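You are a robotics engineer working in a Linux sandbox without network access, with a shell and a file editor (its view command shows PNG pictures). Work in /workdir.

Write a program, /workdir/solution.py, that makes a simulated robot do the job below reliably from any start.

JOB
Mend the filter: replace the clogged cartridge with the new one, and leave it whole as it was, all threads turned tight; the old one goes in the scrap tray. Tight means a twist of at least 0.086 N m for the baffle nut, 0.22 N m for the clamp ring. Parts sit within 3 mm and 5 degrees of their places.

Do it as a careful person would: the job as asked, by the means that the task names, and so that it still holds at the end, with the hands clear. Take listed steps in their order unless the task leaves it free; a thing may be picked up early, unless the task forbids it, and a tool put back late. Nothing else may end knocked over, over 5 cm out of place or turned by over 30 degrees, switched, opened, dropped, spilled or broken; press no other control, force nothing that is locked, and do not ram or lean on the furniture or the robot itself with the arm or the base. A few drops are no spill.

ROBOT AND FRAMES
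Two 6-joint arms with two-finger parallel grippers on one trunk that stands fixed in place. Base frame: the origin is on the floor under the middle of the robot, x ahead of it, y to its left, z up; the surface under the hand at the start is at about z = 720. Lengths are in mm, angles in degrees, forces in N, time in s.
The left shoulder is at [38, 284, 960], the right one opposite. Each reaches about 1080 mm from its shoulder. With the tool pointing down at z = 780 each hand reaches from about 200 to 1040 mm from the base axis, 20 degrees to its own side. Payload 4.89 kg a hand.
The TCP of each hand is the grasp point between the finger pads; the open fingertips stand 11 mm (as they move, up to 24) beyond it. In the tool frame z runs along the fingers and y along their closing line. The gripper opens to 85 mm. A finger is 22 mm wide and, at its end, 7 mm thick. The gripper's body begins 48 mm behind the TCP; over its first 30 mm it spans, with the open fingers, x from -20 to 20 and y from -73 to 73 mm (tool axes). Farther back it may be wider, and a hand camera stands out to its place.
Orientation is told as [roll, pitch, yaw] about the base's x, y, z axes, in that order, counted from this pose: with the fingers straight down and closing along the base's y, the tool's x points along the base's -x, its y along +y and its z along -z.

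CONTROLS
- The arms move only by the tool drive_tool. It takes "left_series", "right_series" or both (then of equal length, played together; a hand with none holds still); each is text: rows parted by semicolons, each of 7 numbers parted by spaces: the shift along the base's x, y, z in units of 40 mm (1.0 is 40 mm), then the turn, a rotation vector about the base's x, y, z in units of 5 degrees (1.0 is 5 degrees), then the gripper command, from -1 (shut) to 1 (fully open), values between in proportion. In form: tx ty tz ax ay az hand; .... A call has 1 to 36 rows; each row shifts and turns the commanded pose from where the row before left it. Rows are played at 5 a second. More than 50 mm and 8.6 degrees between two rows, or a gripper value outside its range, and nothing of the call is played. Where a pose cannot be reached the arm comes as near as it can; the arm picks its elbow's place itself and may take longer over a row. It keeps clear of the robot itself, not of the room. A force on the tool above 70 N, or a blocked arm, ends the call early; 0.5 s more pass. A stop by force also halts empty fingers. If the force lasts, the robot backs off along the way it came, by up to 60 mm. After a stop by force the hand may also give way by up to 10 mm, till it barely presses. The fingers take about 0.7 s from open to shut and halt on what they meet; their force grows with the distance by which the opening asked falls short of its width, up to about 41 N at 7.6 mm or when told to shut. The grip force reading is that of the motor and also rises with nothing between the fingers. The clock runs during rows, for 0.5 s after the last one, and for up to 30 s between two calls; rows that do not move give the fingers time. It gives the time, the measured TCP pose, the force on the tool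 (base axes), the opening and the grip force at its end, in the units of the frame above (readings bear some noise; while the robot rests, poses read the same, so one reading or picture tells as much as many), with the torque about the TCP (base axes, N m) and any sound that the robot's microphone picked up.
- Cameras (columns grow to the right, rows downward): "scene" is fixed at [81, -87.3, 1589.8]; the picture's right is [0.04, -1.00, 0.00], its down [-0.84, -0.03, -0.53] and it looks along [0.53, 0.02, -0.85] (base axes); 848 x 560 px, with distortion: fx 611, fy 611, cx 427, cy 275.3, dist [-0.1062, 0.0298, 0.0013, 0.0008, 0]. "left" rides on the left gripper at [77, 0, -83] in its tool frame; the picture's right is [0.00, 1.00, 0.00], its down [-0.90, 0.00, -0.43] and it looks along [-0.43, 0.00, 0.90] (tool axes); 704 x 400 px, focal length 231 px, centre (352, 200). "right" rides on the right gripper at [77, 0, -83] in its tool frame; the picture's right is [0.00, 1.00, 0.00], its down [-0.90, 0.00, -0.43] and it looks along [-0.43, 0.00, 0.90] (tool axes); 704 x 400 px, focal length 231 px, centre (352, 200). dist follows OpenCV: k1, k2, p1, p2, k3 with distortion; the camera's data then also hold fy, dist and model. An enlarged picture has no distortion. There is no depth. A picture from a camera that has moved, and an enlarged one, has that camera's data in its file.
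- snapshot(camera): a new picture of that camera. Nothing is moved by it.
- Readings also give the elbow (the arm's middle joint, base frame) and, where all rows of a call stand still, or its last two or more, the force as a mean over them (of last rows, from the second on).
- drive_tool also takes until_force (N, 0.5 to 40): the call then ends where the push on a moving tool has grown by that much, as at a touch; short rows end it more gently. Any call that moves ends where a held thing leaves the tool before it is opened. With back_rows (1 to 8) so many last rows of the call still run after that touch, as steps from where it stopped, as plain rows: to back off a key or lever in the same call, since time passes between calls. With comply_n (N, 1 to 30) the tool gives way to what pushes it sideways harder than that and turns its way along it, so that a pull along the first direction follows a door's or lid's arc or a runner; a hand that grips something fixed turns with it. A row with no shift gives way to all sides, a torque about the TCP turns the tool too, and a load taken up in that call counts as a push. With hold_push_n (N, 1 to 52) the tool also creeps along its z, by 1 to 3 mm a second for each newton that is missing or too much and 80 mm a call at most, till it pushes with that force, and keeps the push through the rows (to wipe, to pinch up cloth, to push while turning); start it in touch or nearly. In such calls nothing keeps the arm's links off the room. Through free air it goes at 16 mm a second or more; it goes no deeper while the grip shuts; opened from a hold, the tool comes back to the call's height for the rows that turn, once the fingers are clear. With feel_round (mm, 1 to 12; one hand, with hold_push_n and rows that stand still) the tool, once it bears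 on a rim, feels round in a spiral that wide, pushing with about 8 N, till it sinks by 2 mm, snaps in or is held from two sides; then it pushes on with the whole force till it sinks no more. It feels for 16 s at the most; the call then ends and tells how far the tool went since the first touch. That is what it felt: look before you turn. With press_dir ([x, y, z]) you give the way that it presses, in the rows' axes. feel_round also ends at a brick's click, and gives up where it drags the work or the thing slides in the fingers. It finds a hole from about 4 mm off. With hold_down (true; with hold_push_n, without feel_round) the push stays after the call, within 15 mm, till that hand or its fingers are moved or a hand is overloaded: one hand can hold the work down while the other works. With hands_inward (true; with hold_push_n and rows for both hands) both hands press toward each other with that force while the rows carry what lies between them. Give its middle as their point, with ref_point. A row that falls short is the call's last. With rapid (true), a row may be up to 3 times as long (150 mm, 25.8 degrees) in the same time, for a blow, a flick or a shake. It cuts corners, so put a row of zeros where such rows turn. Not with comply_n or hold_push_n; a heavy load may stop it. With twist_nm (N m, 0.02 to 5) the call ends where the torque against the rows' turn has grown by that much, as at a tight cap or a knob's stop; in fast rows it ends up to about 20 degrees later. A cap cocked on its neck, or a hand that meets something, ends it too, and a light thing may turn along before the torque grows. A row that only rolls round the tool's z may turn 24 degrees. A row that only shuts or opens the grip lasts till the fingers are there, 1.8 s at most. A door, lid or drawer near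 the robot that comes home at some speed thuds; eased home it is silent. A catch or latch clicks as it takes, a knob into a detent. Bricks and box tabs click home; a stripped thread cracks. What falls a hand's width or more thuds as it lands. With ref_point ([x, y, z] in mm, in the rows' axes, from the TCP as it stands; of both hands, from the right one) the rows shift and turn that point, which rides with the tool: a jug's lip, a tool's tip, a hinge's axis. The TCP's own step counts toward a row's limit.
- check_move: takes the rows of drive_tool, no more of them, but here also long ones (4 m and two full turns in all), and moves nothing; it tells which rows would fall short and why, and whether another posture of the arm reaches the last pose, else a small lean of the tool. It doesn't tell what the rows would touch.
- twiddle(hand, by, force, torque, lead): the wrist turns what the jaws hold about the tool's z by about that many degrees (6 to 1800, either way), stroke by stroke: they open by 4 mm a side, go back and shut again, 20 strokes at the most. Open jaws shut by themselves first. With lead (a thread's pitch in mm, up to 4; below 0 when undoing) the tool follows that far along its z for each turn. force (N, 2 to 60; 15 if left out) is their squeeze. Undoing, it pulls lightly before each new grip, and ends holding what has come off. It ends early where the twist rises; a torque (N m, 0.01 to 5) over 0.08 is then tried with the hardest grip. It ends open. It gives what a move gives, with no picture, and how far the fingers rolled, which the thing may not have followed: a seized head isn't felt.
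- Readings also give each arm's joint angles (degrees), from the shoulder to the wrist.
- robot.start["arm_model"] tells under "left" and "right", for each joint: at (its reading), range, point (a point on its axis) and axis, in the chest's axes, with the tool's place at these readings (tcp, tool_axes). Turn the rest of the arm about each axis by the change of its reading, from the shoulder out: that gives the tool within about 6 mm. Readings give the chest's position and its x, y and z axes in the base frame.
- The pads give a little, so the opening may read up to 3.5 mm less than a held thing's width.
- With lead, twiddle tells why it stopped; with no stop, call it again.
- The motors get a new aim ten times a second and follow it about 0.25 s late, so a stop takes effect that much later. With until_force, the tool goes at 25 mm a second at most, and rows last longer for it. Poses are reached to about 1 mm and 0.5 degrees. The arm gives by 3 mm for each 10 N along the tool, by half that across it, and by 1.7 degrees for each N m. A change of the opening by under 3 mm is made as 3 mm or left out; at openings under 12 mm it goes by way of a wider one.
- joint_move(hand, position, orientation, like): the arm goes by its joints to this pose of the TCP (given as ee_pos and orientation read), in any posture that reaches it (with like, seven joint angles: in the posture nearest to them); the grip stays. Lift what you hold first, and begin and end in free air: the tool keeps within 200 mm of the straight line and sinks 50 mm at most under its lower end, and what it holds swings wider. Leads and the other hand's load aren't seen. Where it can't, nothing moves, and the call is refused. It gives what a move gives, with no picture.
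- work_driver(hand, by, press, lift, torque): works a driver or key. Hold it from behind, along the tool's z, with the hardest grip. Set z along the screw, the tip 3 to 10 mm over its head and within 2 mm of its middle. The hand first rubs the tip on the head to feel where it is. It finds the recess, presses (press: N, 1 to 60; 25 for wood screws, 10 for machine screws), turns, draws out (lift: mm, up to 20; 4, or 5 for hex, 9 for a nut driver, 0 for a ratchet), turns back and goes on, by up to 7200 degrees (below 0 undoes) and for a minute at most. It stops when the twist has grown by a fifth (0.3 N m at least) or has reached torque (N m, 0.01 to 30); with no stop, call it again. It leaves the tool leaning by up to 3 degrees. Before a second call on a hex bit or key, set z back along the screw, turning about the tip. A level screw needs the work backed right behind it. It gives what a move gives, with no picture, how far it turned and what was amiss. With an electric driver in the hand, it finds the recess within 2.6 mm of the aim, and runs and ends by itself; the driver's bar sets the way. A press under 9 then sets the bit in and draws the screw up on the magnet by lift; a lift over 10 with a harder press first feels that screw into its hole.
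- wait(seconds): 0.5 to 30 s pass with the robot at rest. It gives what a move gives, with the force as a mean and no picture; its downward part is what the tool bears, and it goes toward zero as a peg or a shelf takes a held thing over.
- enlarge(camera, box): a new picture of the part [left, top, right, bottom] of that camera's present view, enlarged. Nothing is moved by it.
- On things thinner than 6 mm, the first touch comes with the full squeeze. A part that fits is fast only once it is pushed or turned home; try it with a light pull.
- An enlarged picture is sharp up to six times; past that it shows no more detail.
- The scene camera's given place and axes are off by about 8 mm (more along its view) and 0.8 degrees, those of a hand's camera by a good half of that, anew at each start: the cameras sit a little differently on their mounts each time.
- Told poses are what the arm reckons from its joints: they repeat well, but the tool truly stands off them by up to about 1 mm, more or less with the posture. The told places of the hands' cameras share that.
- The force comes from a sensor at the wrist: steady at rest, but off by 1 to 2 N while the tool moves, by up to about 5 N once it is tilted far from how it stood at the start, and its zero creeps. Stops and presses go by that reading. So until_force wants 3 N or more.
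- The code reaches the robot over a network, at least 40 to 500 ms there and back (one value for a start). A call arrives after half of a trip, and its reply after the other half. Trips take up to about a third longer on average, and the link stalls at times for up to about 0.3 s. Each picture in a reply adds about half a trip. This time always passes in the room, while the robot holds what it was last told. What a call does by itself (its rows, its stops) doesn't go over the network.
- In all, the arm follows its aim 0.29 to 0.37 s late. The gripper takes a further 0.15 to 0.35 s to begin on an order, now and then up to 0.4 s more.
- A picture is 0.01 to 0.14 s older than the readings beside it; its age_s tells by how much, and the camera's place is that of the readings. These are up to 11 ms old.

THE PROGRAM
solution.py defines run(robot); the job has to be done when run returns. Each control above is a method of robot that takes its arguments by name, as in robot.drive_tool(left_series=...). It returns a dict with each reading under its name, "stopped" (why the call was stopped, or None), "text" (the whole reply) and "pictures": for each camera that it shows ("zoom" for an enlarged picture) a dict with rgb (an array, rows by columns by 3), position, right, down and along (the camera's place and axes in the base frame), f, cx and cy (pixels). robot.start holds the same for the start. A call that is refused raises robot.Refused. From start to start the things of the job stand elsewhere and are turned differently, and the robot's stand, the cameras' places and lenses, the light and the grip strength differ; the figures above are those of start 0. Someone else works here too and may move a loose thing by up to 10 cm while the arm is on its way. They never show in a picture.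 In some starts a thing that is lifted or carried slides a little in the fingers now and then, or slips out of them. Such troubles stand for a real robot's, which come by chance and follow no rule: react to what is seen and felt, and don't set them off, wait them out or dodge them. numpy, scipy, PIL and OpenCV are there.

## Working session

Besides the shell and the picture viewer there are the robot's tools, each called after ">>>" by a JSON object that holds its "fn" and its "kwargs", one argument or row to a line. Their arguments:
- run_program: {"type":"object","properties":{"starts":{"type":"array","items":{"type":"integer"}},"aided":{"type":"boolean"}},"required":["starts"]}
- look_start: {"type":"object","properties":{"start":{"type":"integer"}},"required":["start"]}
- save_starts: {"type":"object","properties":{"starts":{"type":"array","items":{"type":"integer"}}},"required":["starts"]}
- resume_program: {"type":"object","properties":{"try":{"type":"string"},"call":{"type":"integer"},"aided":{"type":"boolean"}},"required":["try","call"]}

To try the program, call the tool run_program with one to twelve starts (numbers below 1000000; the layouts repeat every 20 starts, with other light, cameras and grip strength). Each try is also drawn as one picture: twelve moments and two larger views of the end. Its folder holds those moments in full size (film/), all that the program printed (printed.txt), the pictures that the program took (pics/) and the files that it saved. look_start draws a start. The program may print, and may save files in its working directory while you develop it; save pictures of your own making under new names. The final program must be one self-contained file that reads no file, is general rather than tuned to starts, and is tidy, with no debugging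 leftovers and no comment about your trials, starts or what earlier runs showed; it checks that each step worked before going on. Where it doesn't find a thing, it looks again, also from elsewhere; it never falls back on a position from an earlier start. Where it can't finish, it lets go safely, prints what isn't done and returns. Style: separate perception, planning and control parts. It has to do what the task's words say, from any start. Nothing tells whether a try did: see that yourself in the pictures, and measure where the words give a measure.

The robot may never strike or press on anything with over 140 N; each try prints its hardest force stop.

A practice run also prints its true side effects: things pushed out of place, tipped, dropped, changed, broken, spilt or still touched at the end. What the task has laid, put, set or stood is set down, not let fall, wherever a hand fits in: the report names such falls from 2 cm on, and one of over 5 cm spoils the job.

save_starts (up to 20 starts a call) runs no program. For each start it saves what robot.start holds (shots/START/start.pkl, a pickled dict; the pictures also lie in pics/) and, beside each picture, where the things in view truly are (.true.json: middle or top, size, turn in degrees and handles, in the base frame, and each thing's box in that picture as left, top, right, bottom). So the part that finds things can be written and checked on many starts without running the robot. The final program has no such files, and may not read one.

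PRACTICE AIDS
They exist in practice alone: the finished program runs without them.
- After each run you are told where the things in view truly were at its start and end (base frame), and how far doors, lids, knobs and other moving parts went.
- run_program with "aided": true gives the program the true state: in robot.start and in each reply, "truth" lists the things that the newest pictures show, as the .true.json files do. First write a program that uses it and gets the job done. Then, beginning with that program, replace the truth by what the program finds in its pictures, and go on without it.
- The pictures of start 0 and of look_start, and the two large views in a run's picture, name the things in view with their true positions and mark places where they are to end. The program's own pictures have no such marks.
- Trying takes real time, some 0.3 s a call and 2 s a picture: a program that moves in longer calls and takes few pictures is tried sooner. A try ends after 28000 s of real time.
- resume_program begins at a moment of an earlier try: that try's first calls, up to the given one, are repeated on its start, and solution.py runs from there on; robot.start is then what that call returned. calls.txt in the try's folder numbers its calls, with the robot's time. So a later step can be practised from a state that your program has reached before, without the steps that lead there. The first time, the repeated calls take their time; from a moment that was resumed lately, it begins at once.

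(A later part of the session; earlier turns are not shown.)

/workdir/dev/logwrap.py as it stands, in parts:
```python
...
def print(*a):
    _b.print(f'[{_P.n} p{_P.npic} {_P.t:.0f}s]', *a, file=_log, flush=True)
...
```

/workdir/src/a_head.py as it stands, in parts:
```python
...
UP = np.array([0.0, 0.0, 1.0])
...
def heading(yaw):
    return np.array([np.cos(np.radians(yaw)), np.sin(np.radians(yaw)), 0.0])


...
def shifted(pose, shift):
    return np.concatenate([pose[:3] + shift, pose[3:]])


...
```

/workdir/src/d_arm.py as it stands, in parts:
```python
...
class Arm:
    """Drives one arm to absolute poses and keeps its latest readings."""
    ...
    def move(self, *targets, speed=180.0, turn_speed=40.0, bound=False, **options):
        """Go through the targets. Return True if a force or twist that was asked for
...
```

>>> {"fn": "run_program", "kwargs": {
  "starts": [20,24,26,36,39],
  "aided": true
}}

```text
start 20: the program ran to its end; ended at 148 s after 59 calls; force stops 0; side effects: af guard is still touched; picture: runs/018_start20/film.png
truly, at the start (base frame, mm): new cartridge middle [434.0, -23.0, 736.0], turned -64.0 degrees; filter bowl middle [583.0, -89.0, 804.0], turned -135.0 degrees; bowl guard middle [583.0, -89.0, 802.0], turned -135.0 degrees; clamp ring middle [583.0, -89.0, 766.0], turned -135.0 degrees; clogged cartridge middle [583.0, -89.0, 787.0], turned -135.0 degrees; scrap tray top [707.0, -7.0, 724.0], turned -135.0 degrees; panel switch middle [727.0, 213.0, 733.0], turned -140.0 degrees; dimmer knob middle [747.0, 104.0, 728.0], turned -135.0 degrees; driver box middle [796.0, 279.0, 735.0], turned -131.0 degrees; opal cover middle [818.0, 207.0, 727.0], turned -132.0 degrees; scrap tray middle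 [707.0, -7.0, 732.0], turned -135.0 degrees; air filter leaflet middle [868.0, -243.0, 853.0], turned -122.0 degrees; opal cover middle [859.0, 166.0, 727.0], turned -137.0 degrees; dimmer module middle [808.0, 37.0, 740.0], turned -129.0 degrees
truly, at the end (base frame, mm): new cartridge middle [434.0, -23.0, 736.0], turned -64.0 degrees; filter bowl middle [583.0, -89.0, 804.0], turned -135.0 degrees; bowl guard middle [583.0, -89.0, 814.0], turned -135.0 degrees; baffle nut middle [583.0, -89.0, 812.0], turned -135.0 degrees; clamp ring middle [453.0, -89.0, 728.0], turned -79.0 degrees; clogged cartridge middle [583.0, -89.0, 787.0], turned -135.0 degrees; scrap tray top [707.0, -7.0, 724.0], turned -135.0 degrees; scrap tray middle [707.0, -7.0, 732.0], turned -135.0 degrees; dimmer knob middle [747.0, 104.0, 728.0], turned -135.0 degrees; dimmer module middle [808.0, 37.0, 740.0], turned -129.0 degrees; air filter leaflet middle [868.0, -243.0, 853.0], turned -122.0 degrees; panel switch middle [727.0, 213.0, 733.0], turned -140.0 degrees; opal cover middle [859.0, 166.0, 727.0], turned -137.0 degrees; opal cover middle [818.0, 207.0, 727.0], turned -132.0 degrees; light bar middle [900.0, 125.0, 731.0], turned -137.0 degrees; light bar middle [937.0, 88.0, 731.0], turned -133.0 degrees

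start 24: the program ran to its end; ended at 134 s after 54 calls; force stops 0; side effects: af guard is still touched; picture: runs/018_start24/film.png
truly, at the start (base frame, mm): new cartridge middle [624.0, -96.0, 736.0], turned 156.0 degrees; filter bowl middle [583.0, -18.0, 804.0], turned -135.0 degrees; bowl guard middle [583.0, -18.0, 802.0], turned -135.0 degrees; clamp ring middle [583.0, -18.0, 766.0], turned -135.0 degrees; clogged cartridge middle [583.0, -18.0, 787.0], turned -135.0 degrees; scrap tray top [707.0, 63.0, 724.0], turned -135.0 degrees; panel switch middle [727.0, 284.0, 733.0], turned -140.0 degrees; dimmer knob middle [747.0, 174.0, 728.0], turned -135.0 degrees; driver box middle [796.0, 350.0, 735.0], turned -131.0 degrees; opal cover middle [818.0, 278.0, 727.0], turned -132.0 degrees; scrap tray middle [707.0, 63.0, 732.0], turned -135.0 degrees; dimmer module middle [808.0, 108.0, 740.0], turned -129.0 degrees; opal cover middle [859.0, 237.0, 727.0], turned -137.0 degrees; air filter leaflet middle [818.0, -176.0, 853.0], turned -123.0 degrees; light bar middle [900.0, 196.0, 731.0], turned -137.0 degrees
truly, at the end (base frame, mm): new cartridge middle [624.0, -96.0, 736.0], turned 156.0 degrees; filter bowl middle [583.0, -18.0, 804.0], turned -135.0 degrees; bowl guard middle [582.0, -18.0, 814.0], turned -135.0 degrees; baffle nut middle [583.0, -18.0, 812.0], turned -135.0 degrees; clamp ring middle [453.0, -18.0, 728.0], turned -79.0 degrees; clogged cartridge middle [583.0, -18.0, 787.0], turned -135.0 degrees; scrap tray top [707.0, 63.0, 724.0], turned -135.0 degrees; scrap tray middle [707.0, 63.0, 732.0], turned -135.0 degrees; dimmer knob middle [747.0, 174.0, 728.0], turned -135.0 degrees; air filter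 leaflet middle [818.0, -176.0, 853.0], turned -123.0 degrees; dimmer module middle [808.0, 108.0, 740.0], turned -129.0 degrees; panel switch middle [727.0, 284.0, 733.0], turned -140.0 degrees; opal cover middle [859.0, 237.0, 727.0], turned -137.0 degrees; opal cover middle [818.0, 278.0, 727.0], turned -132.0 degrees; light bar middle [900.0, 196.0, 731.0], turned -137.0 degrees; light bar middle [937.0, 159.0, 731.0], turned -133.0 degrees

start 26: the program ran to its end; ended at 160 s after 63 calls; force stops 0; side effects: af guard is still touched; picture: runs/018_start26/film.png
truly, at the start (base frame, mm): new cartridge middle [682.0, -102.0, 736.0], turned -112.0 degrees; filter bowl middle [625.0, 0.0, 804.0], turned -90.0 degrees; bowl guard middle [625.0, 0.0, 802.0], turned -90.0 degrees; clamp ring middle [625.0, 0.0, 766.0], turned -90.0 degrees; clogged cartridge middle [625.0, 0.0, 787.0], turned -90.0 degrees; scrap tray top [655.0, 145.0, 724.0], turned -90.0 degrees; dimmer module middle [695.0, 248.0, 740.0], turned -84.0 degrees; dimmer knob middle [605.0, 252.0, 728.0], turned -90.0 degrees; light bar middle [698.0, 375.0, 731.0], turned -92.0 degrees; opal cover middle [640.0, 375.0, 727.0], turned -92.0 degrees; light bar middle [750.0, 375.0, 731.0], turned -88.0 degrees; opal cover middle [582.0, 375.0, 727.0], turned -87.0 degrees; scrap tray middle [655.0, 145.0, 732.0], turned -90.0 degrees; panel switch middle [513.0, 315.0, 733.0], turned -95.0 degrees; air filter leaflet middle [851.0, 69.0, 853.0], turned -91.0 degrees; driver box middle [515.0, 410.0, 735.0], turned -86.0 degrees
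truly, at the end (base frame, mm): new cartridge middle [682.0, -102.0, 736.0], turned -112.0 degrees; filter bowl middle [625.0, -1.0, 804.0], turned -90.0 degrees; bowl guard middle [625.0, 0.0, 815.0], turned -90.0 degrees; baffle nut middle [625.0, 0.0, 812.0], turned -90.0 degrees; clamp ring middle [494.0, -1.0, 728.0], turned -31.0 degrees; clogged cartridge middle [625.0, 0.0, 787.0], turned -90.0 degrees; scrap tray top [655.0, 145.0, 724.0], turned -90.0 degrees; scrap tray middle [655.0, 145.0, 732.0], turned -90.0 degrees; air filter leaflet middle [851.0, 69.0, 853.0], turned -91.0 degrees; dimmer knob middle [605.0, 252.0, 728.0], turned -90.0 degrees; dimmer module middle [695.0, 248.0, 740.0], turned -84.0 degrees; panel switch middle [513.0, 315.0, 733.0], turned -95.0 degrees; opal cover middle [640.0, 375.0, 727.0], turned -92.0 degrees; opal cover middle [582.0, 375.0, 727.0], turned -87.0 degrees; light bar middle [698.0, 375.0, 731.0], turned -92.0 degrees; light bar middle [750.0, 375.0, 731.0], turned -88.0 degrees

start 36: the program ran to its end; ended at 140 s after 56 calls; force stops 0; side effects: af guard is still touched; picture: runs/018_start36/film.png
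truly, at the start (base frame, mm): new cartridge middle [667.0, -123.0, 736.0], turned -119.0 degrees; filter bowl middle [625.0, 0.0, 804.0], turned -90.0 degrees; bowl guard middle [625.0, 0.0, 802.0], turned -90.0 degrees; baffle nut middle [625.0, 0.0, 812.0], turned -90.0 degrees; clamp ring middle [625.0, 0.0, 766.0], turned -90.0 degrees; clogged cartridge middle [625.0, 0.0, 787.0], turned -90.0 degrees; scrap tray top [655.0, 145.0, 724.0], turned -90.0 degrees; dimmer knob middle [605.0, 252.0, 728.0], turned -90.0 degrees; panel switch middle [513.0, 315.0, 733.0], turned -95.0 degrees; opal cover middle [582.0, 375.0, 727.0], turned -87.0 degrees; dimmer module middle [695.0, 248.0, 740.0], turned -84.0 degrees; opal cover middle [640.0, 375.0, 727.0], turned -92.0 degrees; scrap tray middle [655.0, 145.0, 732.0], turned -90.0 degrees; driver box middle [515.0, 410.0, 735.0], turned -86.0 degrees; light bar middle [698.0, 375.0, 731.0], turned -92.0 degrees; light bar middle [750.0, 375.0, 731.0], turned -88.0 degrees
truly, at the end (base frame, mm): new cartridge middle [667.0, -123.0, 736.0], turned -119.0 degrees; filter bowl middle [625.0, 1.0, 804.0], turned -90.0 degrees; bowl guard middle [625.0, 0.0, 815.0], turned -90.0 degrees; baffle nut middle [625.0, 0.0, 812.0], turned -90.0 degrees; clamp ring middle [496.0, -1.0, 728.0], turned -30.0 degrees; clogged cartridge middle [625.0, 0.0, 787.0], turned -90.0 degrees; scrap tray top [655.0, 145.0, 724.0], turned -90.0 degrees; scrap tray middle [655.0, 145.0, 732.0], turned -90.0 degrees; dimmer knob middle [605.0, 252.0, 728.0], turned -90.0 degrees; dimmer module middle [695.0, 248.0, 740.0], turned -84.0 degrees; air filter leaflet middle [934.0, 61.0, 853.0], turned -93.0 degrees; panel switch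 middle [513.0, 315.0, 733.0], turned -95.0 degrees; opal cover middle [640.0, 375.0, 727.0], turned -92.0 degrees; opal cover middle [582.0, 375.0, 727.0], turned -87.0 degrees; light bar middle [698.0, 375.0, 731.0], turned -92.0 degrees; light bar middle [750.0, 375.0, 731.0], turned -88.0 degrees

start 39: the program ran to its end; ended at 138 s after 54 calls; force stops 0; side effects: af guard is still touched; picture: runs/018_start39/film.png
truly, at the start (base frame, mm): new cartridge middle [688.0, -70.0, 736.0], turned -175.0 degrees; filter bowl middle [625.0, 50.0, 804.0], turned -90.0 degrees; bowl guard middle [625.0, 50.0, 802.0], turned -90.0 degrees; clamp ring middle [625.0, 50.0, 766.0], turned -90.0 degrees; clogged cartridge middle [625.0, 50.0, 787.0], turned -90.0 degrees; scrap tray top [655.0, 195.0, 724.0], turned -90.0 degrees; panel switch middle [513.0, 365.0, 733.0], turned -95.0 degrees; opal cover middle [582.0, 425.0, 727.0], turned -87.0 degrees; dimmer knob middle [605.0, 302.0, 728.0], turned -90.0 degrees; driver box middle [515.0, 460.0, 735.0], turned -86.0 degrees; opal cover middle [640.0, 425.0, 727.0], turned -92.0 degrees; dimmer module middle [695.0, 298.0, 740.0], turned -84.0 degrees; light bar middle [698.0, 425.0, 731.0], turned -92.0 degrees; scrap tray middle [655.0, 195.0, 732.0], turned -90.0 degrees; light bar middle [750.0, 425.0, 731.0], turned -88.0 degrees
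truly, at the end (base frame, mm): new cartridge middle [688.0, -70.0, 736.0], turned -175.0 degrees; filter bowl middle [625.0, 49.0, 804.0], turned -90.0 degrees; bowl guard middle [624.0, 50.0, 814.0], turned -90.0 degrees; baffle nut middle [625.0, 50.0, 812.0], turned -90.0 degrees; clamp ring middle [494.0, 49.0, 728.0], turned -33.0 degrees; clogged cartridge middle [625.0, 50.0, 787.0], turned -90.0 degrees; scrap tray top [655.0, 195.0, 724.0], turned -90.0 degrees; scrap tray middle [655.0, 195.0, 732.0], turned -90.0 degrees; dimmer knob middle [605.0, 302.0, 728.0], turned -90.0 degrees; dimmer module middle [695.0, 298.0, 740.0], turned -84.0 degrees; air filter leaflet middle [930.0, 180.0, 853.0], turned -94.0 degrees; panel switch middle [513.0, 365.0, 733.0], turned -95.0 degrees; opal cover middle [640.0, 425.0, 727.0], turned -92.0 degrees; opal cover middle [582.0, 425.0, 727.0], turned -87.0 degrees; light bar middle [698.0, 425.0, 731.0], turned -92.0 degrees; light bar middle [750.0, 425.0, 731.0], turned -88.0 degrees
```

```bash
cd /workdir && head -12 runs/018_start20/log.txt; for r in runs/018_*; do echo $r; grep -v "] ring [0-9]" $r/log.txt | cut -c1-220; done
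```

```text
[7 p0 18s] ring 0 780.8 0.2 [ 3.9  2.7 -6.6] [583.0, -89.0, 766.0]
[11 p0 29s] ring 1 781.0 0.5 [ 3.3  3.1 -7.6] [583.0, -89.0, 767.0]
[15 p0 40s] ring 2 781.1 0.7 [ 4.   2.9 -9.8] [583.0, -89.0, 767.0]
[19 p0 50s] ring 3 782.1 0.4 [ 2.4  3.  -7.5] [583.0, -89.0, 768.0]
[23 p0 60s] ring 4 782.9 0.4 [ 3.4  4.9 -7.1] [583.0, -89.0, 768.0]
[27 p0 70s] ring 5 783.0 0.6 [ 3.3  5.1 -7.4] [583.0, -89.0, 769.0]
[31 p0 81s] ring 6 783.5 0.7 [ 4.3  4.9 -7.7] [583.0, -89.0, 769.0]
[35 p0 92s] ring 7 784.1 0.8 [ 3.9  5.4 -5.7] [583.0, -89.0, 770.0]
[39 p0 102s] ring 8 784.3 0.6 [ 4.2  4.7 -6.6] [583.0, -89.0, 770.0]
[43 p0 113s] ring 9 784.7 3.4 [ 1.9 -1.   1.2] [583.0, -90.0, 773.0]
[44 p0 116s] ring up [('clamp ', [582.0, -90.0, 865.0], -19.0, 0), ('bowl g', [583.0, -90.0, 802.0], -135.0, 0), ('filter', [583.0, -89.0, 804.0], -135.0, 0)] [ 2.1 -1.7  1. ]
[48 p0 123s] ring down [('clamp ', [453.0, -89.0, 728.0], -79.0, 0), ('bowl g', [583.0, -90.0, 802.0], -135.0, 0), ('filter', [583.0, -89.0, 804.0], -135.0, 0)] [0.6 0.3 1.3]
runs/018_start20
[44 p0 116s] ring up [('clamp ', [582.0, -90.0, 865.0], -19.0, 0), ('bowl g', [583.0, -90.0, 802.0], -135.0, 0), ('filter', [583.0, -89.0, 804.0], -135.0, 0)] [ 2.1 -1.7  1. ]
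[48 p0 123s] ring down [('clamp ', [453.0, -89.0, 728.0], -79.0, 0), ('bowl g', [583.0, -90.0, 802.0], -135.0, 0), ('filter', [583.0, -89.0, 804.0], -135.0, 0)] [0.6 0.3 1.3]
[53 p0 133s] grip [('clamp ', [453.0, -89.0, 728.0], -79.0, 0), ('bowl g', [583.0, -89.0, 802.0], -135.0, 0), ('filter', [583.0, -89.0, 804.0], -135.0, 0)] [ 0.2 -0.2  0.5]
[54 p0 134s] lift [('clamp ', [453.0, -89.0, 728.0], -79.0, 0), ('bowl g', [583.0, -89.0, 814.0], -135.0, 0), ('filter', [583.0, -89.0, 816.0], -135.0, 0)] [ 0.   0.1 -1.2]
[55 p0 137s] lift [('clamp ', [453.0, -89.0, 728.0], -79.0, 0), ('bowl g', [583.0, -89.0, 814.0], -135.0, 0), ('filter', [583.0, -89.0, 816.0], -135.0, 0)] [ 0.2  0.  -1.5]
[56 p0 140s] lift [('clamp ', [453.0, -89.0, 728.0], -79.0, 0), ('bowl g', [583.0, -89.0, 814.0], -135.0, 0), ('filter', [583.0, -89.0, 816.0], -135.0, 0)] [ 0.2  0.  -1.3]
[57 p0 142s] lift [('clamp ', [453.0, -89.0, 728.0], -79.0, 0), ('bowl g', [583.0, -89.0, 814.0], -135.0, 0), ('filter', [583.0, -89.0, 816.0], -135.0, 0)] [ 0.1  0.1 -1.3]
[58 p0 145s] lift [('clamp ', [453.0, -89.0, 728.0], -79.0, 0), ('bowl g', [583.0, -89.0, 814.0], -135.0, 0), ('filter', [583.0, -89.0, 816.0], -135.0, 0)] [ 0.   0.2 -1.2]
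[59 p0 148s] lift [('clamp ', [453.0, -89.0, 728.0], -79.0, 0), ('bowl g', [583.0, -89.0, 814.0], -135.0, 0), ('filter', [583.0, -89.0, 804.0], -135.0, 0)] [ 0.  -0.1 -0.8]
[59 p0 148s] cpu 0
runs/018_start24
[44 p0 116s] ring up [('clamp ', [583.0, -19.0, 865.0], -19.0, 0), ('bowl g', [582.0, -18.0, 802.0], -135.0, 0), ('filter', [583.0, -18.0, 804.0], -135.0, 0)] [-0.2  2.  -4.2]
[48 p0 123s] ring down [('clamp ', [453.0, -18.0, 728.0], -79.0, 0), ('bowl g', [582.0, -18.0, 802.0], -135.0, 0), ('filter', [583.0, -18.0, 804.0], -135.0, 0)] [-0.3  0.9 -0.7]
[53 p0 133s] grip [('clamp ', [453.0, -18.0, 728.0], -79.0, 0), ('bowl g', [582.0, -18.0, 802.0], -135.0, 0), ('filter', [583.0, -18.0, 804.0], -135.0, 0)] [-0.5 -0.2  0.2]
[54 p0 134s] lift [('clamp ', [453.0, -18.0, 728.0], -79.0, 0), ('bowl g', [582.0, -18.0, 814.0], -135.0, 0), ('filter', [583.0, -18.0, 804.0], -135.0, 0)] [-0.1  0.  -1.2]
[54 p0 134s] cpu 0
runs/018_start26
[44 p0 117s] ring up [('clamp ', [625.0, -2.0, 865.0], 29.0, 0), ('bowl g', [625.0, -1.0, 802.0], -90.0, 0), ('filter', [625.0, -1.0, 804.0], -90.0, 0)] [ 1.3  0.5 -0.7]
[48 p0 124s] ring down [('clamp ', [494.0, -1.0, 728.0], -31.0, 0), ('bowl g', [625.0, -1.0, 802.0], -90.0, 0), ('filter', [625.0, -1.0, 804.0], -90.0, 0)] [3.3 1.6 0.9]
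[53 p0 133s] grip [('clamp ', [494.0, -1.0, 728.0], -31.0, 0), ('bowl g', [625.0, 0.0, 802.0], -90.0, 0), ('filter', [625.0, 0.0, 804.0], -90.0, 0)] [ 0.2 -0.1 -0.1]
[54 p0 135s] lift [('clamp ', [494.0, -1.0, 728.0], -31.0, 0), ('bowl g', [625.0, 0.0, 815.0], -90.0, 0), ('filter', [625.0, 0.0, 817.0], -90.0, 0)] [-0.2 -0.3 -1.4]
[55 p0 138s] lift [('clamp ', [494.0, -1.0, 728.0], -31.0, 0), ('bowl g', [625.0, 0.0, 814.0], -90.0, 0), ('filter', [625.0, 0.0, 817.0], -90.0, 0)] [ 0.  -0.3 -1.2]
[56 p0 140s] lift [('clamp ', [494.0, -1.0, 728.0], -31.0, 0), ('bowl g', [625.0, 0.0, 814.0], -90.0, 0), ('filter', [625.0, 0.0, 817.0], -90.0, 0)] [-0.3  0.  -1.3]
[57 p0 143s] lift [('clamp ', [494.0, -1.0, 728.0], -31.0, 0), ('bowl g', [625.0, 0.0, 814.0], -90.0, 0), ('filter', [625.0, 0.0, 817.0], -90.0, 0)] [-0.1 -0.1 -1.2]
[58 p0 146s] lift [('clamp ', [494.0, -1.0, 728.0], -31.0, 0), ('bowl g', [625.0, 0.0, 814.0], -90.0, 0), ('filter', [625.0, 0.0, 817.0], -90.0, 0)] [-0.1 -0.3 -1.3]
[59 p0 149s] lift [('clamp ', [494.0, -1.0, 728.0], -31.0, 0), ('bowl g', [625.0, 0.0, 814.0], -90.0, 0), ('filter', [625.0, 0.0, 817.0], -90.0, 0)] [-0.1 -0.4 -1.3]
[60 p0 151s] lift [('clamp ', [494.0, -1.0, 728.0], -31.0, 0), ('bowl g', [625.0, 0.0, 814.0], -90.0, 0), ('filter', [625.0, 0.0, 817.0], -90.0, 0)] [-0.1 -0.2 -1. ]
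[61 p0 154s] lift [('clamp ', [494.0, -1.0, 728.0], -31.0, 0), ('bowl g', [625.0, 0.0, 814.0], -90.0, 0), ('filter', [625.0, 0.0, 817.0], -90.0, 0)] [ 0.1 -0.6 -1.2]
[62 p0 157s] lift [('clamp ', [494.0, -1.0, 728.0], -31.0, 0), ('bowl g', [625.0, 0.0, 814.0], -90.0, 0), ('filter', [625.0, 0.0, 816.0], -90.0, 0)] [-0.2 -0.5 -1.2]
[63 p0 160s] lift [('clamp ', [494.0, -1.0, 728.0], -31.0, 0), ('bowl g', [625.0, 0.0, 815.0], -90.0, 0), ('filter', [625.0, -1.0, 804.0], -90.0, 0)] [ 0.1 -0.1 -0.8]
[63 p0 160s] cpu 0
runs/018_start36
[44 p0 117s] ring up [('clamp ', [625.0, 0.0, 865.0], 29.0, 0), ('bowl g', [625.0, 0.0, 802.0], -90.0, 0), ('filter', [625.0, 0.0, 804.0], -90.0, 0)] [0.9 1.  0.2]
[48 p0 124s] ring down [('clamp ', [496.0, 0.0, 728.0], -30.0, 0), ('bowl g', [625.0, 0.0, 802.0], -90.0, 0), ('filter', [625.0, 0.0, 804.0], -90.0, 0)] [-1.2 -0.2  2.4]
[53 p0 134s] grip [('clamp ', [496.0, -1.0, 728.0], -30.0, 0), ('bowl g', [625.0, 0.0, 802.0], -90.0, 0), ('filter', [625.0, 0.0, 804.0], -90.0, 0)] [-0.6  0.4  0.5]
[54 p0 135s] lift [('clamp ', [496.0, -1.0, 728.0], -30.0, 0), ('bowl g', [625.0, 0.0, 814.0], -90.0, 0), ('filter', [625.0, 0.0, 816.0], -90.0, 0)] [ 0.7  0.8 -1.2]
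[55 p0 138s] lift [('clamp ', [496.0, -1.0, 728.0], -30.0, 0), ('bowl g', [625.0, 0.0, 814.0], -90.0, 0), ('filter', [625.0, 0.0, 816.0], -90.0, 0)] [ 0.6  0.7 -1.1]
[56 p0 140s] lift [('clamp ', [496.0, -1.0, 728.0], -30.0, 0), ('bowl g', [625.0, 0.0, 815.0], -90.0, 0), ('filter', [625.0, 1.0, 804.0], -90.0, 0)] [ 0.6  0.7 -0.5]
[56 p0 140s] cpu 0
runs/018_start39
[44 p0 120s] ring up [('clamp ', [624.0, 49.0, 866.0], 27.0, 0), ('bowl g', [624.0, 49.0, 802.0], -90.0, 0), ('filter', [625.0, 50.0, 804.0], -90.0, 0)] [-1.2 -0.9 -0.7]
[48 p0 127s] ring down [('clamp ', [494.0, 49.0, 728.0], -33.0, 0), ('bowl g', [624.0, 49.0, 802.0], -90.0, 0), ('filter', [625.0, 50.0, 804.0], -90.0, 0)] [-2.1 -3.8  2.6]
[53 p0 137s] grip [('clamp ', [494.0, 49.0, 728.0], -33.0, 0), ('bowl g', [624.0, 50.0, 802.0], -90.0, 0), ('filter', [625.0, 50.0, 804.0], -90.0, 0)] [ 0.4 -0.7  0.7]
[54 p0 138s] lift [('clamp ', [494.0, 49.0, 728.0], -33.0, 0), ('bowl g', [624.0, 50.0, 814.0], -90.0, 0), ('filter', [625.0, 49.0, 804.0], -90.0, 0)] [ 0.1  0.5 -0.8]
[54 p0 138s] cpu 0
```

```bash
cd /workdir && head -1 runs/017_start39/log.txt; grep -n "bowl \[" runs/017_start39/log.txt | head -3; cat > dev/e.py <<'E'
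def run(robot):
    tr=robot.truth; c=np.array([*tr['clogged cartridge']['centre'][:2],720.])
    side='right' if robot.start['right_opening']<60 else 'left'
    A=Arm(robot,side);A.asked_opening=0
    def S(t): print(t,[(n[:6],tr[n]['centre'],tr[n]['yaw'],tr[n]['tilt']) for n in('bowl guard','filter bowl')],A.force,A.pose)
    S('start');hi=A.aim.copy();lo=shifted(hi,-9*UP)
    A.move(lo);S('low')
    for az in (0,90,180,270,45,225):
        A.move(shifted(lo,3*heading(az)),bound=True);S('side')
        A.move(lo,bound=True);S('back')
    A.move(hi);S('hi')
E
cat src/a_head.py src/d_arm.py dev/e.py dev/logwrap.py > solution.py
```

```text
[0 p0 0s] right
14:[80 p13 173s] bowl [624.0, 50.0, 816.0]
15:[82 p14 176s] bowl [624.0, 50.0, 815.0]
16:[84 p15 180s] bowl [624.0, 50.0, 815.0]
```

>>> {"fn": "resume_program", "kwargs": {
  "try": "017_start39",
  "call": 79,
  "aided": true
}}

```text
start 39: the program ran to its end; ended at 188 s after 14 calls; force stops 0; side effects: af guard is still touched; picture: runs/019_start39/film.png
truly, at the start (base frame, mm): new cartridge middle [688.0, -70.0, 736.0], turned -175.0 degrees; filter bowl middle [625.0, 50.0, 804.0], turned -90.0 degrees; bowl guard middle [625.0, 50.0, 802.0], turned -90.0 degrees; clamp ring middle [625.0, 50.0, 766.0], turned -90.0 degrees; clogged cartridge middle [625.0, 50.0, 787.0], turned -90.0 degrees; scrap tray top [655.0, 195.0, 724.0], turned -90.0 degrees; panel switch middle [513.0, 365.0, 733.0], turned -95.0 degrees; opal cover middle [582.0, 425.0, 727.0], turned -87.0 degrees; dimmer knob middle [605.0, 302.0, 728.0], turned -90.0 degrees; driver box middle [515.0, 460.0, 735.0], turned -86.0 degrees; opal cover middle [640.0, 425.0, 727.0], turned -92.0 degrees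; dimmer module middle [695.0, 298.0, 740.0], turned -84.0 degrees; light bar middle [698.0, 425.0, 731.0], turned -92.0 degrees; scrap tray middle [655.0, 195.0, 732.0], turned -90.0 degrees; light bar middle [750.0, 425.0, 731.0], turned -88.0 degrees
truly, at the end (base frame, mm): new cartridge middle [688.0, -70.0, 736.0], turned -175.0 degrees; filter bowl middle [624.0, 50.0, 804.0], turned -91.0 degrees; bowl guard middle [624.0, 50.0, 815.0], turned -91.0 degrees; baffle nut middle [625.0, 50.0, 812.0], turned -90.0 degrees; clamp ring middle [625.0, 50.0, 778.0], turned -93.0 degrees; clogged cartridge middle [625.0, 50.0, 787.0], turned -90.0 degrees; scrap tray top [655.0, 195.0, 724.0], turned -90.0 degrees; scrap tray middle [655.0, 195.0, 732.0], turned -90.0 degrees; dimmer knob middle [605.0, 302.0, 728.0], turned -90.0 degrees; dimmer module middle [695.0, 298.0, 740.0], turned -84.0 degrees; air filter leaflet middle [930.0, 180.0, 853.0], turned -94.0 degrees; panel switch middle [513.0, 365.0, 733.0], turned -95.0 degrees; opal cover middle [640.0, 425.0, 727.0], turned -92.0 degrees; opal cover middle [582.0, 425.0, 727.0], turned -87.0 degrees; light bar middle [698.0, 425.0, 731.0], turned -92.0 degrees; light bar middle [750.0, 425.0, 731.0], turned -88.0 degrees
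```

>>> {"fn": "resume_program", "kwargs": {
  "try": "018_start26",
  "call": 54,
  "aided": true
}}

```text
start 26: the program ran to its end; ended at 149 s after 14 calls; force stops 0; side effects: af guard is still touched; picture: runs/020_start26/film.png
truly, at the start (base frame, mm): new cartridge middle [682.0, -102.0, 736.0], turned -112.0 degrees; filter bowl middle [625.0, 0.0, 804.0], turned -90.0 degrees; bowl guard middle [625.0, 0.0, 802.0], turned -90.0 degrees; clamp ring middle [625.0, 0.0, 766.0], turned -90.0 degrees; clogged cartridge middle [625.0, 0.0, 787.0], turned -90.0 degrees; scrap tray top [655.0, 145.0, 724.0], turned -90.0 degrees; dimmer module middle [695.0, 248.0, 740.0], turned -84.0 degrees; dimmer knob middle [605.0, 252.0, 728.0], turned -90.0 degrees; light bar middle [698.0, 375.0, 731.0], turned -92.0 degrees; opal cover middle [640.0, 375.0, 727.0], turned -92.0 degrees; light bar middle [750.0, 375.0, 731.0], turned -88.0 degrees; opal cover middle [582.0, 375.0, 727.0], turned -87.0 degrees; scrap tray middle [655.0, 145.0, 732.0], turned -90.0 degrees; panel switch middle [513.0, 315.0, 733.0], turned -95.0 degrees; air filter leaflet middle [851.0, 69.0, 853.0], turned -91.0 degrees; driver box middle [515.0, 410.0, 735.0], turned -86.0 degrees
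truly, at the end (base frame, mm): new cartridge middle [682.0, -102.0, 736.0], turned -112.0 degrees; filter bowl middle [625.0, -1.0, 804.0], turned -91.0 degrees; bowl guard middle [625.0, 0.0, 815.0], turned -90.0 degrees; baffle nut middle [625.0, 0.0, 812.0], turned -90.0 degrees; clamp ring middle [494.0, -1.0, 728.0], turned -31.0 degrees; clogged cartridge middle [625.0, 0.0, 787.0], turned -90.0 degrees; scrap tray top [655.0, 145.0, 724.0], turned -90.0 degrees; scrap tray middle [655.0, 145.0, 732.0], turned -90.0 degrees; air filter leaflet middle [851.0, 69.0, 853.0], turned -91.0 degrees; dimmer knob middle [605.0, 252.0, 728.0], turned -90.0 degrees; dimmer module middle [695.0, 248.0, 740.0], turned -84.0 degrees; panel switch middle [513.0, 315.0, 733.0], turned -95.0 degrees; opal cover middle [640.0, 375.0, 727.0], turned -92.0 degrees; opal cover middle [582.0, 375.0, 727.0], turned -87.0 degrees; light bar middle [698.0, 375.0, 731.0], turned -92.0 degrees; light bar middle [750.0, 375.0, 731.0], turned -88.0 degrees
```

>>> {"fn": "resume_program", "kwargs": {
  "try": "018_start20",
  "call": 54,
  "aided": true
}}

```text
start 20: the program ran to its end; ended at 148 s after 14 calls; force stops 0; side effects: af guard is still touched; picture: runs/021_start20/film.png
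truly, at the start (base frame, mm): new cartridge middle [434.0, -23.0, 736.0], turned -64.0 degrees; filter bowl middle [583.0, -89.0, 804.0], turned -135.0 degrees; bowl guard middle [583.0, -89.0, 802.0], turned -135.0 degrees; clamp ring middle [583.0, -89.0, 766.0], turned -135.0 degrees; clogged cartridge middle [583.0, -89.0, 787.0], turned -135.0 degrees; scrap tray top [707.0, -7.0, 724.0], turned -135.0 degrees; panel switch middle [727.0, 213.0, 733.0], turned -140.0 degrees; dimmer knob middle [747.0, 104.0, 728.0], turned -135.0 degrees; driver box middle [796.0, 279.0, 735.0], turned -131.0 degrees; opal cover middle [818.0, 207.0, 727.0], turned -132.0 degrees; scrap tray middle [707.0, -7.0, 732.0], turned -135.0 degrees; air filter leaflet middle [868.0, -243.0, 853.0], turned -122.0 degrees; opal cover middle [859.0, 166.0, 727.0], turned -137.0 degrees; dimmer module middle [808.0, 37.0, 740.0], turned -129.0 degrees
truly, at the end (base frame, mm): new cartridge middle [434.0, -23.0, 736.0], turned -64.0 degrees; filter bowl middle [583.0, -89.0, 804.0], turned -135.0 degrees; bowl guard middle [583.0, -89.0, 814.0], turned -134.0 degrees; baffle nut middle [583.0, -89.0, 812.0], turned -135.0 degrees; clamp ring middle [453.0, -89.0, 728.0], turned -79.0 degrees; clogged cartridge middle [583.0, -89.0, 787.0], turned -135.0 degrees; scrap tray top [707.0, -7.0, 724.0], turned -135.0 degrees; scrap tray middle [707.0, -7.0, 732.0], turned -135.0 degrees; dimmer knob middle [747.0, 104.0, 728.0], turned -135.0 degrees; dimmer module middle [808.0, 37.0, 740.0], turned -129.0 degrees; air filter leaflet middle [868.0, -243.0, 853.0], turned -122.0 degrees; panel switch middle [727.0, 213.0, 733.0], turned -140.0 degrees; opal cover middle [859.0, 166.0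, 727.0], turned -137.0 degrees; opal cover middle [818.0, 207.0, 727.0], turned -132.0 degrees; light bar middle [900.0, 125.0, 731.0], turned -137.0 degrees; light bar middle [937.0, 88.0, 731.0], turned -133.0 degrees
```

```bash
cd /workdir && for r in $(ls -d runs/* | tail -3); do echo $r; cat $r/log.txt | cut -c1-220; done
```

```text
runs/019_start39
[0 p0 0s] start [('bowl g', [624.0, 50.0, 815.0], -91.0, 0), ('filter', [624.0, 50.0, 815.0], -91.0, 2)] [ 0.7 -0.6 -1. ] [624.8  50.  833.9   0.3   0.   -0.2]
[1 p0 174s] low [('bowl g', [625.0, 50.0, 806.0], -91.0, 0), ('filter', [624.0, 50.0, 806.0], -91.0, 2)] [ 0.4 -1.  -0.3] [625.   50.1 824.7   0.3   0.   -0.2]
[2 p0 176s] side [('bowl g', [626.0, 50.0, 806.0], -91.0, 0), ('filter', [625.0, 50.0, 804.0], -90.0, 0)] [-4.  -1.3  0.3] [626.6  50.2 824.8   0.3   0.4  -0.2]
[3 p0 176s] back [('bowl g', [625.0, 50.0, 807.0], -91.0, 0), ('filter', [625.0, 50.0, 804.0], -90.0, 0)] [ 0.5 -0.5 -0.7] [625.4  50.  825.7   0.3  -0.1  -0.2]
[4 p0 178s] side [('bowl g', [625.0, 51.0, 806.0], -91.0, 0), ('filter', [625.0, 50.0, 804.0], -91.0, 0)] [ 1.3 -3.9  0.1] [625.1  51.3 825.5  -0.1  -0.1  -0.2]
[5 p0 178s] back [('bowl g', [624.0, 50.0, 806.0], -91.0, 0), ('filter', [625.0, 50.0, 804.0], -91.0, 0)] [ 0.4 -0.5 -1.1] [624.8  50.2 825.5   0.3  -0.1  -0.2]
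[6 p0 180s] side [('bowl g', [624.0, 50.0, 807.0], -91.0, 1), ('filter', [624.0, 50.0, 804.0], -91.0, 0)] [ 5.9  0.1 -1.4] [624.1  49.8 825.6   0.4  -0.6  -0.2]
[7 p0 181s] back [('bowl g', [624.0, 49.0, 806.0], -91.0, 0), ('filter', [624.0, 50.0, 804.0], -91.0, 0)] [ 0.2 -0.4 -0.6] [624.8  49.5 825.3   0.3   0.   -0.2]
[8 p0 182s] side [('bowl g', [624.0, 49.0, 807.0], -91.0, 1), ('filter', [624.0, 50.0, 805.0], -91.0, 0)] [ 0.9  4.8 -0.7] [624.9  49.  825.7   0.8  -0.2  -0.2]
[9 p0 183s] back [('bowl g', [624.0, 50.0, 806.0], -91.0, 0), ('filter', [625.0, 50.0, 804.0], -91.0, 0)] [-0.4 -0.9 -0.9] [624.9  50.1 825.3   0.3   0.   -0.2]
[10 p0 184s] side [('bowl g', [626.0, 51.0, 806.0], -91.0, 0), ('filter', [625.0, 50.0, 804.0], -91.0, 0)] [-4.2 -3.4  0.8] [626.3  50.8 824.6   0.    0.3  -0.2]
[11 p0 185s] back [('bowl g', [625.0, 50.0, 806.0], -91.0, 0), ('filter', [625.0, 50.0, 804.0], -91.0, 0)] [ 0.1 -0.5 -0.1] [625.1  49.8 825.3   0.3   0.   -0.2]
[12 p0 186s] side [('bowl g', [624.0, 49.0, 807.0], -91.0, 1), ('filter', [624.0, 50.0, 805.0], -91.0, 0)] [ 5.   3.8 -1.2] [624.3  49.  825.8   0.8  -0.6  -0.2]
[13 p0 187s] back [('bowl g', [624.0, 50.0, 806.0], -91.0, 0), ('filter', [624.0, 50.0, 804.0], -91.0, 0)] [ 0.  -1.2 -0.4] [624.9  50.1 825.5   0.3   0.   -0.2]
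[14 p0 188s] hi [('bowl g', [624.0, 50.0, 815.0], -91.0, 0), ('filter', [624.0, 50.0, 804.0], -91.0, 0)] [-0.5  0.2 -0.9] [624.9  49.8 834.4   0.3  -0.1  -0.2]
[14 p0 188s] cpu 0
runs/020_start26
[0 p0 0s] start [('bowl g', [625.0, 0.0, 815.0], -90.0, 0), ('filter', [625.0, 0.0, 817.0], -90.0, 0)] [-0.2 -0.3 -1.4] [625.2   0.  834.1   0.   -0.1  -0.1]
[1 p0 136s] low [('bowl g', [625.0, 0.0, 805.0], -90.0, 0), ('filter', [625.0, 0.0, 807.0], -90.0, 0)] [ 0.3 -0.4 -0.9] [625.2  -0.1 824.5   0.   -0.1  -0.1]
[2 p0 137s] side [('bowl g', [626.0, 0.0, 805.0], -90.0, 1), ('filter', [626.0, 0.0, 808.0], -90.0, 1)] [-3.6 -0.5 -1.5] [626.5   0.4 825.1  -0.1   0.4  -0.1]
[3 p0 138s] back [('bowl g', [625.0, 0.0, 805.0], -90.0, 1), ('filter', [625.0, 0.0, 807.0], -90.0, 1)] [ 0.   0.1 -1.2] [625.5   0.1 824.6   0.   -0.1  -0.1]
[4 p0 139s] side [('bowl g', [625.0, 1.0, 806.0], -90.0, 1), ('filter', [625.0, 1.0, 808.0], -90.0, 1)] [-0.2 -3.6 -1.1] [625.5   1.5 825.   -0.5  -0.1  -0.2]
[5 p0 140s] back [('bowl g', [625.0, 0.0, 805.0], -90.0, 1), ('filter', [625.0, 0.0, 807.0], -90.0, 1)] [-0.5  0.3 -0.9] [625.3   0.2 824.8   0.    0.   -0.1]
[6 p0 141s] side [('bowl g', [623.0, 0.0, 806.0], -90.0, 1), ('filter', [623.0, 0.0, 805.0], -90.0, 1)] [ 2.5  0.4 -0.7] [623.2  -0.2 825.7   0.   -0.4  -0.1]
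[7 p0 142s] back [('bowl g', [625.0, 0.0, 805.0], -90.0, 0), ('filter', [625.0, 0.0, 805.0], -90.0, 1)] [-0.5  0.  -0.9] [625.    0.2 825.1   0.    0.   -0.1]
[8 p0 143s] side [('bowl g', [625.0, -2.0, 805.0], -90.0, 0), ('filter', [625.0, -1.0, 805.0], -91.0, 0)] [ 0.2  3.6 -0.8] [625.2  -1.6 825.    0.3  -0.1  -0.1]
[9 p0 144s] back [('bowl g', [625.0, -1.0, 805.0], -90.0, 0), ('filter', [625.0, -1.0, 804.0], -91.0, 0)] [ 0.3 -0.4 -0.4] [625.3  -0.3 824.8  -0.1  -0.1  -0.1]
[10 p0 145s] side [('bowl g', [626.0, 1.0, 806.0], -90.0, 0), ('filter', [626.0, 0.0, 805.0], -90.0, 0)] [-2.5 -2.7  0.1] [626.8   1.5 825.6  -0.2   0.2  -0.1]
[11 p0 146s] back [('bowl g', [625.0, 0.0, 806.0], -90.0, 0), ('filter', [625.0, 0.0, 804.0], -91.0, 0)] [ 0.1  0.2 -0.5] [625.3  -0.1 825.4   0.   -0.1  -0.1]
[12 p0 147s] side [('bowl g', [624.0, -1.0, 806.0], -90.0, 1), ('filter', [624.0, -1.0, 805.0], -91.0, 1)] [ 2.4  2.7 -1.5] [623.9  -1.4 825.5   0.2  -0.3  -0.1]
[13 p0 148s] back [('bowl g', [625.0, 0.0, 806.0], -90.0, 0), ('filter', [625.0, -1.0, 804.0], -91.0, 0)] [ 0.1 -0.3 -0.7] [625.3   0.3 825.3  -0.1   0.   -0.1]
[14 p0 149s] hi [('bowl g', [625.0, 0.0, 815.0], -90.0, 0), ('filter', [625.0, -1.0, 804.0], -91.0, 0)] [ 0.2 -0.4 -0.9] [625.3   0.2 834.3   0.   -0.1  -0.1]
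[14 p0 149s] cpu 0
runs/021_start20
[0 p0 0s] start [('bowl g', [583.0, -89.0, 814.0], -135.0, 0), ('filter', [583.0, -89.0, 816.0], -135.0, 0)] [ 0.   0.1 -1.2] [582.6 -88.9 834.4  -0.1  -0.1   0. ]
[1 p0 135s] low [('bowl g', [583.0, -89.0, 805.0], -135.0, 0), ('filter', [583.0, -89.0, 807.0], -135.0, 0)] [ 0.4 -0.3 -0.6] [582.9 -88.9 825.9  -0.1   0.    0. ]
[2 p0 136s] side [('bowl g', [585.0, -89.0, 804.0], -134.0, 2), ('filter', [585.0, -89.0, 806.0], -134.0, 1)] [-3.6  0.4 -0.6] [585.  -88.6 825.2  -0.1   0.3   0.1]
[3 p0 137s] back [('bowl g', [583.0, -89.0, 805.0], -135.0, 1), ('filter', [583.0, -89.0, 807.0], -135.0, 0)] [ 2.6 -0.2 -0.8] [583.3 -88.6 825.7  -0.1  -0.4   0. ]
[4 p0 138s] side [('bowl g', [583.0, -87.0, 805.0], -135.0, 1), ('filter', [583.0, -88.0, 805.0], -134.0, 0)] [ 0.4 -3.6 -0.4] [582.8 -86.5 825.   -0.5  -0.1   0. ]
[5 p0 139s] back [('bowl g', [583.0, -89.0, 805.0], -134.0, 1), ('filter', [583.0, -88.0, 804.0], -135.0, 0)] [ 0.2  0.2 -0.5] [582.7 -88.7 826.   -0.1   0.    0. ]
[6 p0 140s] side [('bowl g', [581.0, -89.0, 805.0], -135.0, 0), ('filter', [582.0, -89.0, 805.0], -135.0, 0)] [ 4.4  0.4 -1.8] [581.1 -88.7 825.6  -0.1  -0.5   0. ]
[7 p0 141s] back [('bowl g', [583.0, -89.0, 805.0], -135.0, 0), ('filter', [583.0, -89.0, 804.0], -134.0, 0)] [-0.2 -0.2  0.1] [582.5 -89.4 825.6  -0.1   0.    0. ]
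[8 p0 142s] side [('bowl g', [583.0, -90.0, 805.0], -134.0, 0), ('filter', [583.0, -90.0, 805.0], -135.0, 0)] [ 0.5  4.7 -0.6] [582.8 -90.3 825.5   0.3  -0.1   0.1]
[9 p0 143s] back [('bowl g', [583.0, -90.0, 805.0], -135.0, 0), ('filter', [583.0, -89.0, 804.0], -134.0, 0)] [ 0.2 -0.2 -0.6] [582.4 -89.5 825.2  -0.2   0.    0. ]
[10 p0 144s] side [('bowl g', [585.0, -88.0, 805.0], -135.0, 0), ('filter', [584.0, -88.0, 805.0], -135.0, 0)] [-0.8  0.2 -0.3] [584.7 -87.4 825.2  -0.2   0.    0. ]
[11 p0 145s] back [('bowl g', [583.0, -89.0, 805.0], -135.0, 0), ('filter', [583.0, -89.0, 804.0], -134.0, 0)] [ 0.1 -0.1 -0.4] [583.  -89.2 825.9  -0.1  -0.1   0. ]
[12 p0 146s] side [('bowl g', [582.0, -90.0, 806.0], -134.0, 1), ('filter', [583.0, -89.0, 805.0], -135.0, 1)] [ 3.5  3.8 -1. ] [581.5 -90.1 826.    0.4  -0.5   0. ]
[13 p0 147s] back [('bowl g', [583.0, -89.0, 805.0], -134.0, 0), ('filter', [583.0, -89.0, 804.0], -135.0, 0)] [-0.1  0.1 -0.5] [582.7 -88.4 825.8   0.   -0.2   0. ]
[14 p0 148s] hi [('bowl g', [583.0, -89.0, 814.0], -134.0, 0), ('filter', [583.0, -89.0, 804.0], -135.0, 0)] [ 0.1 -0.4 -0.7] [582.6 -88.7 834.4   0.   -0.2   0. ]
[14 p0 148s] cpu 0
```

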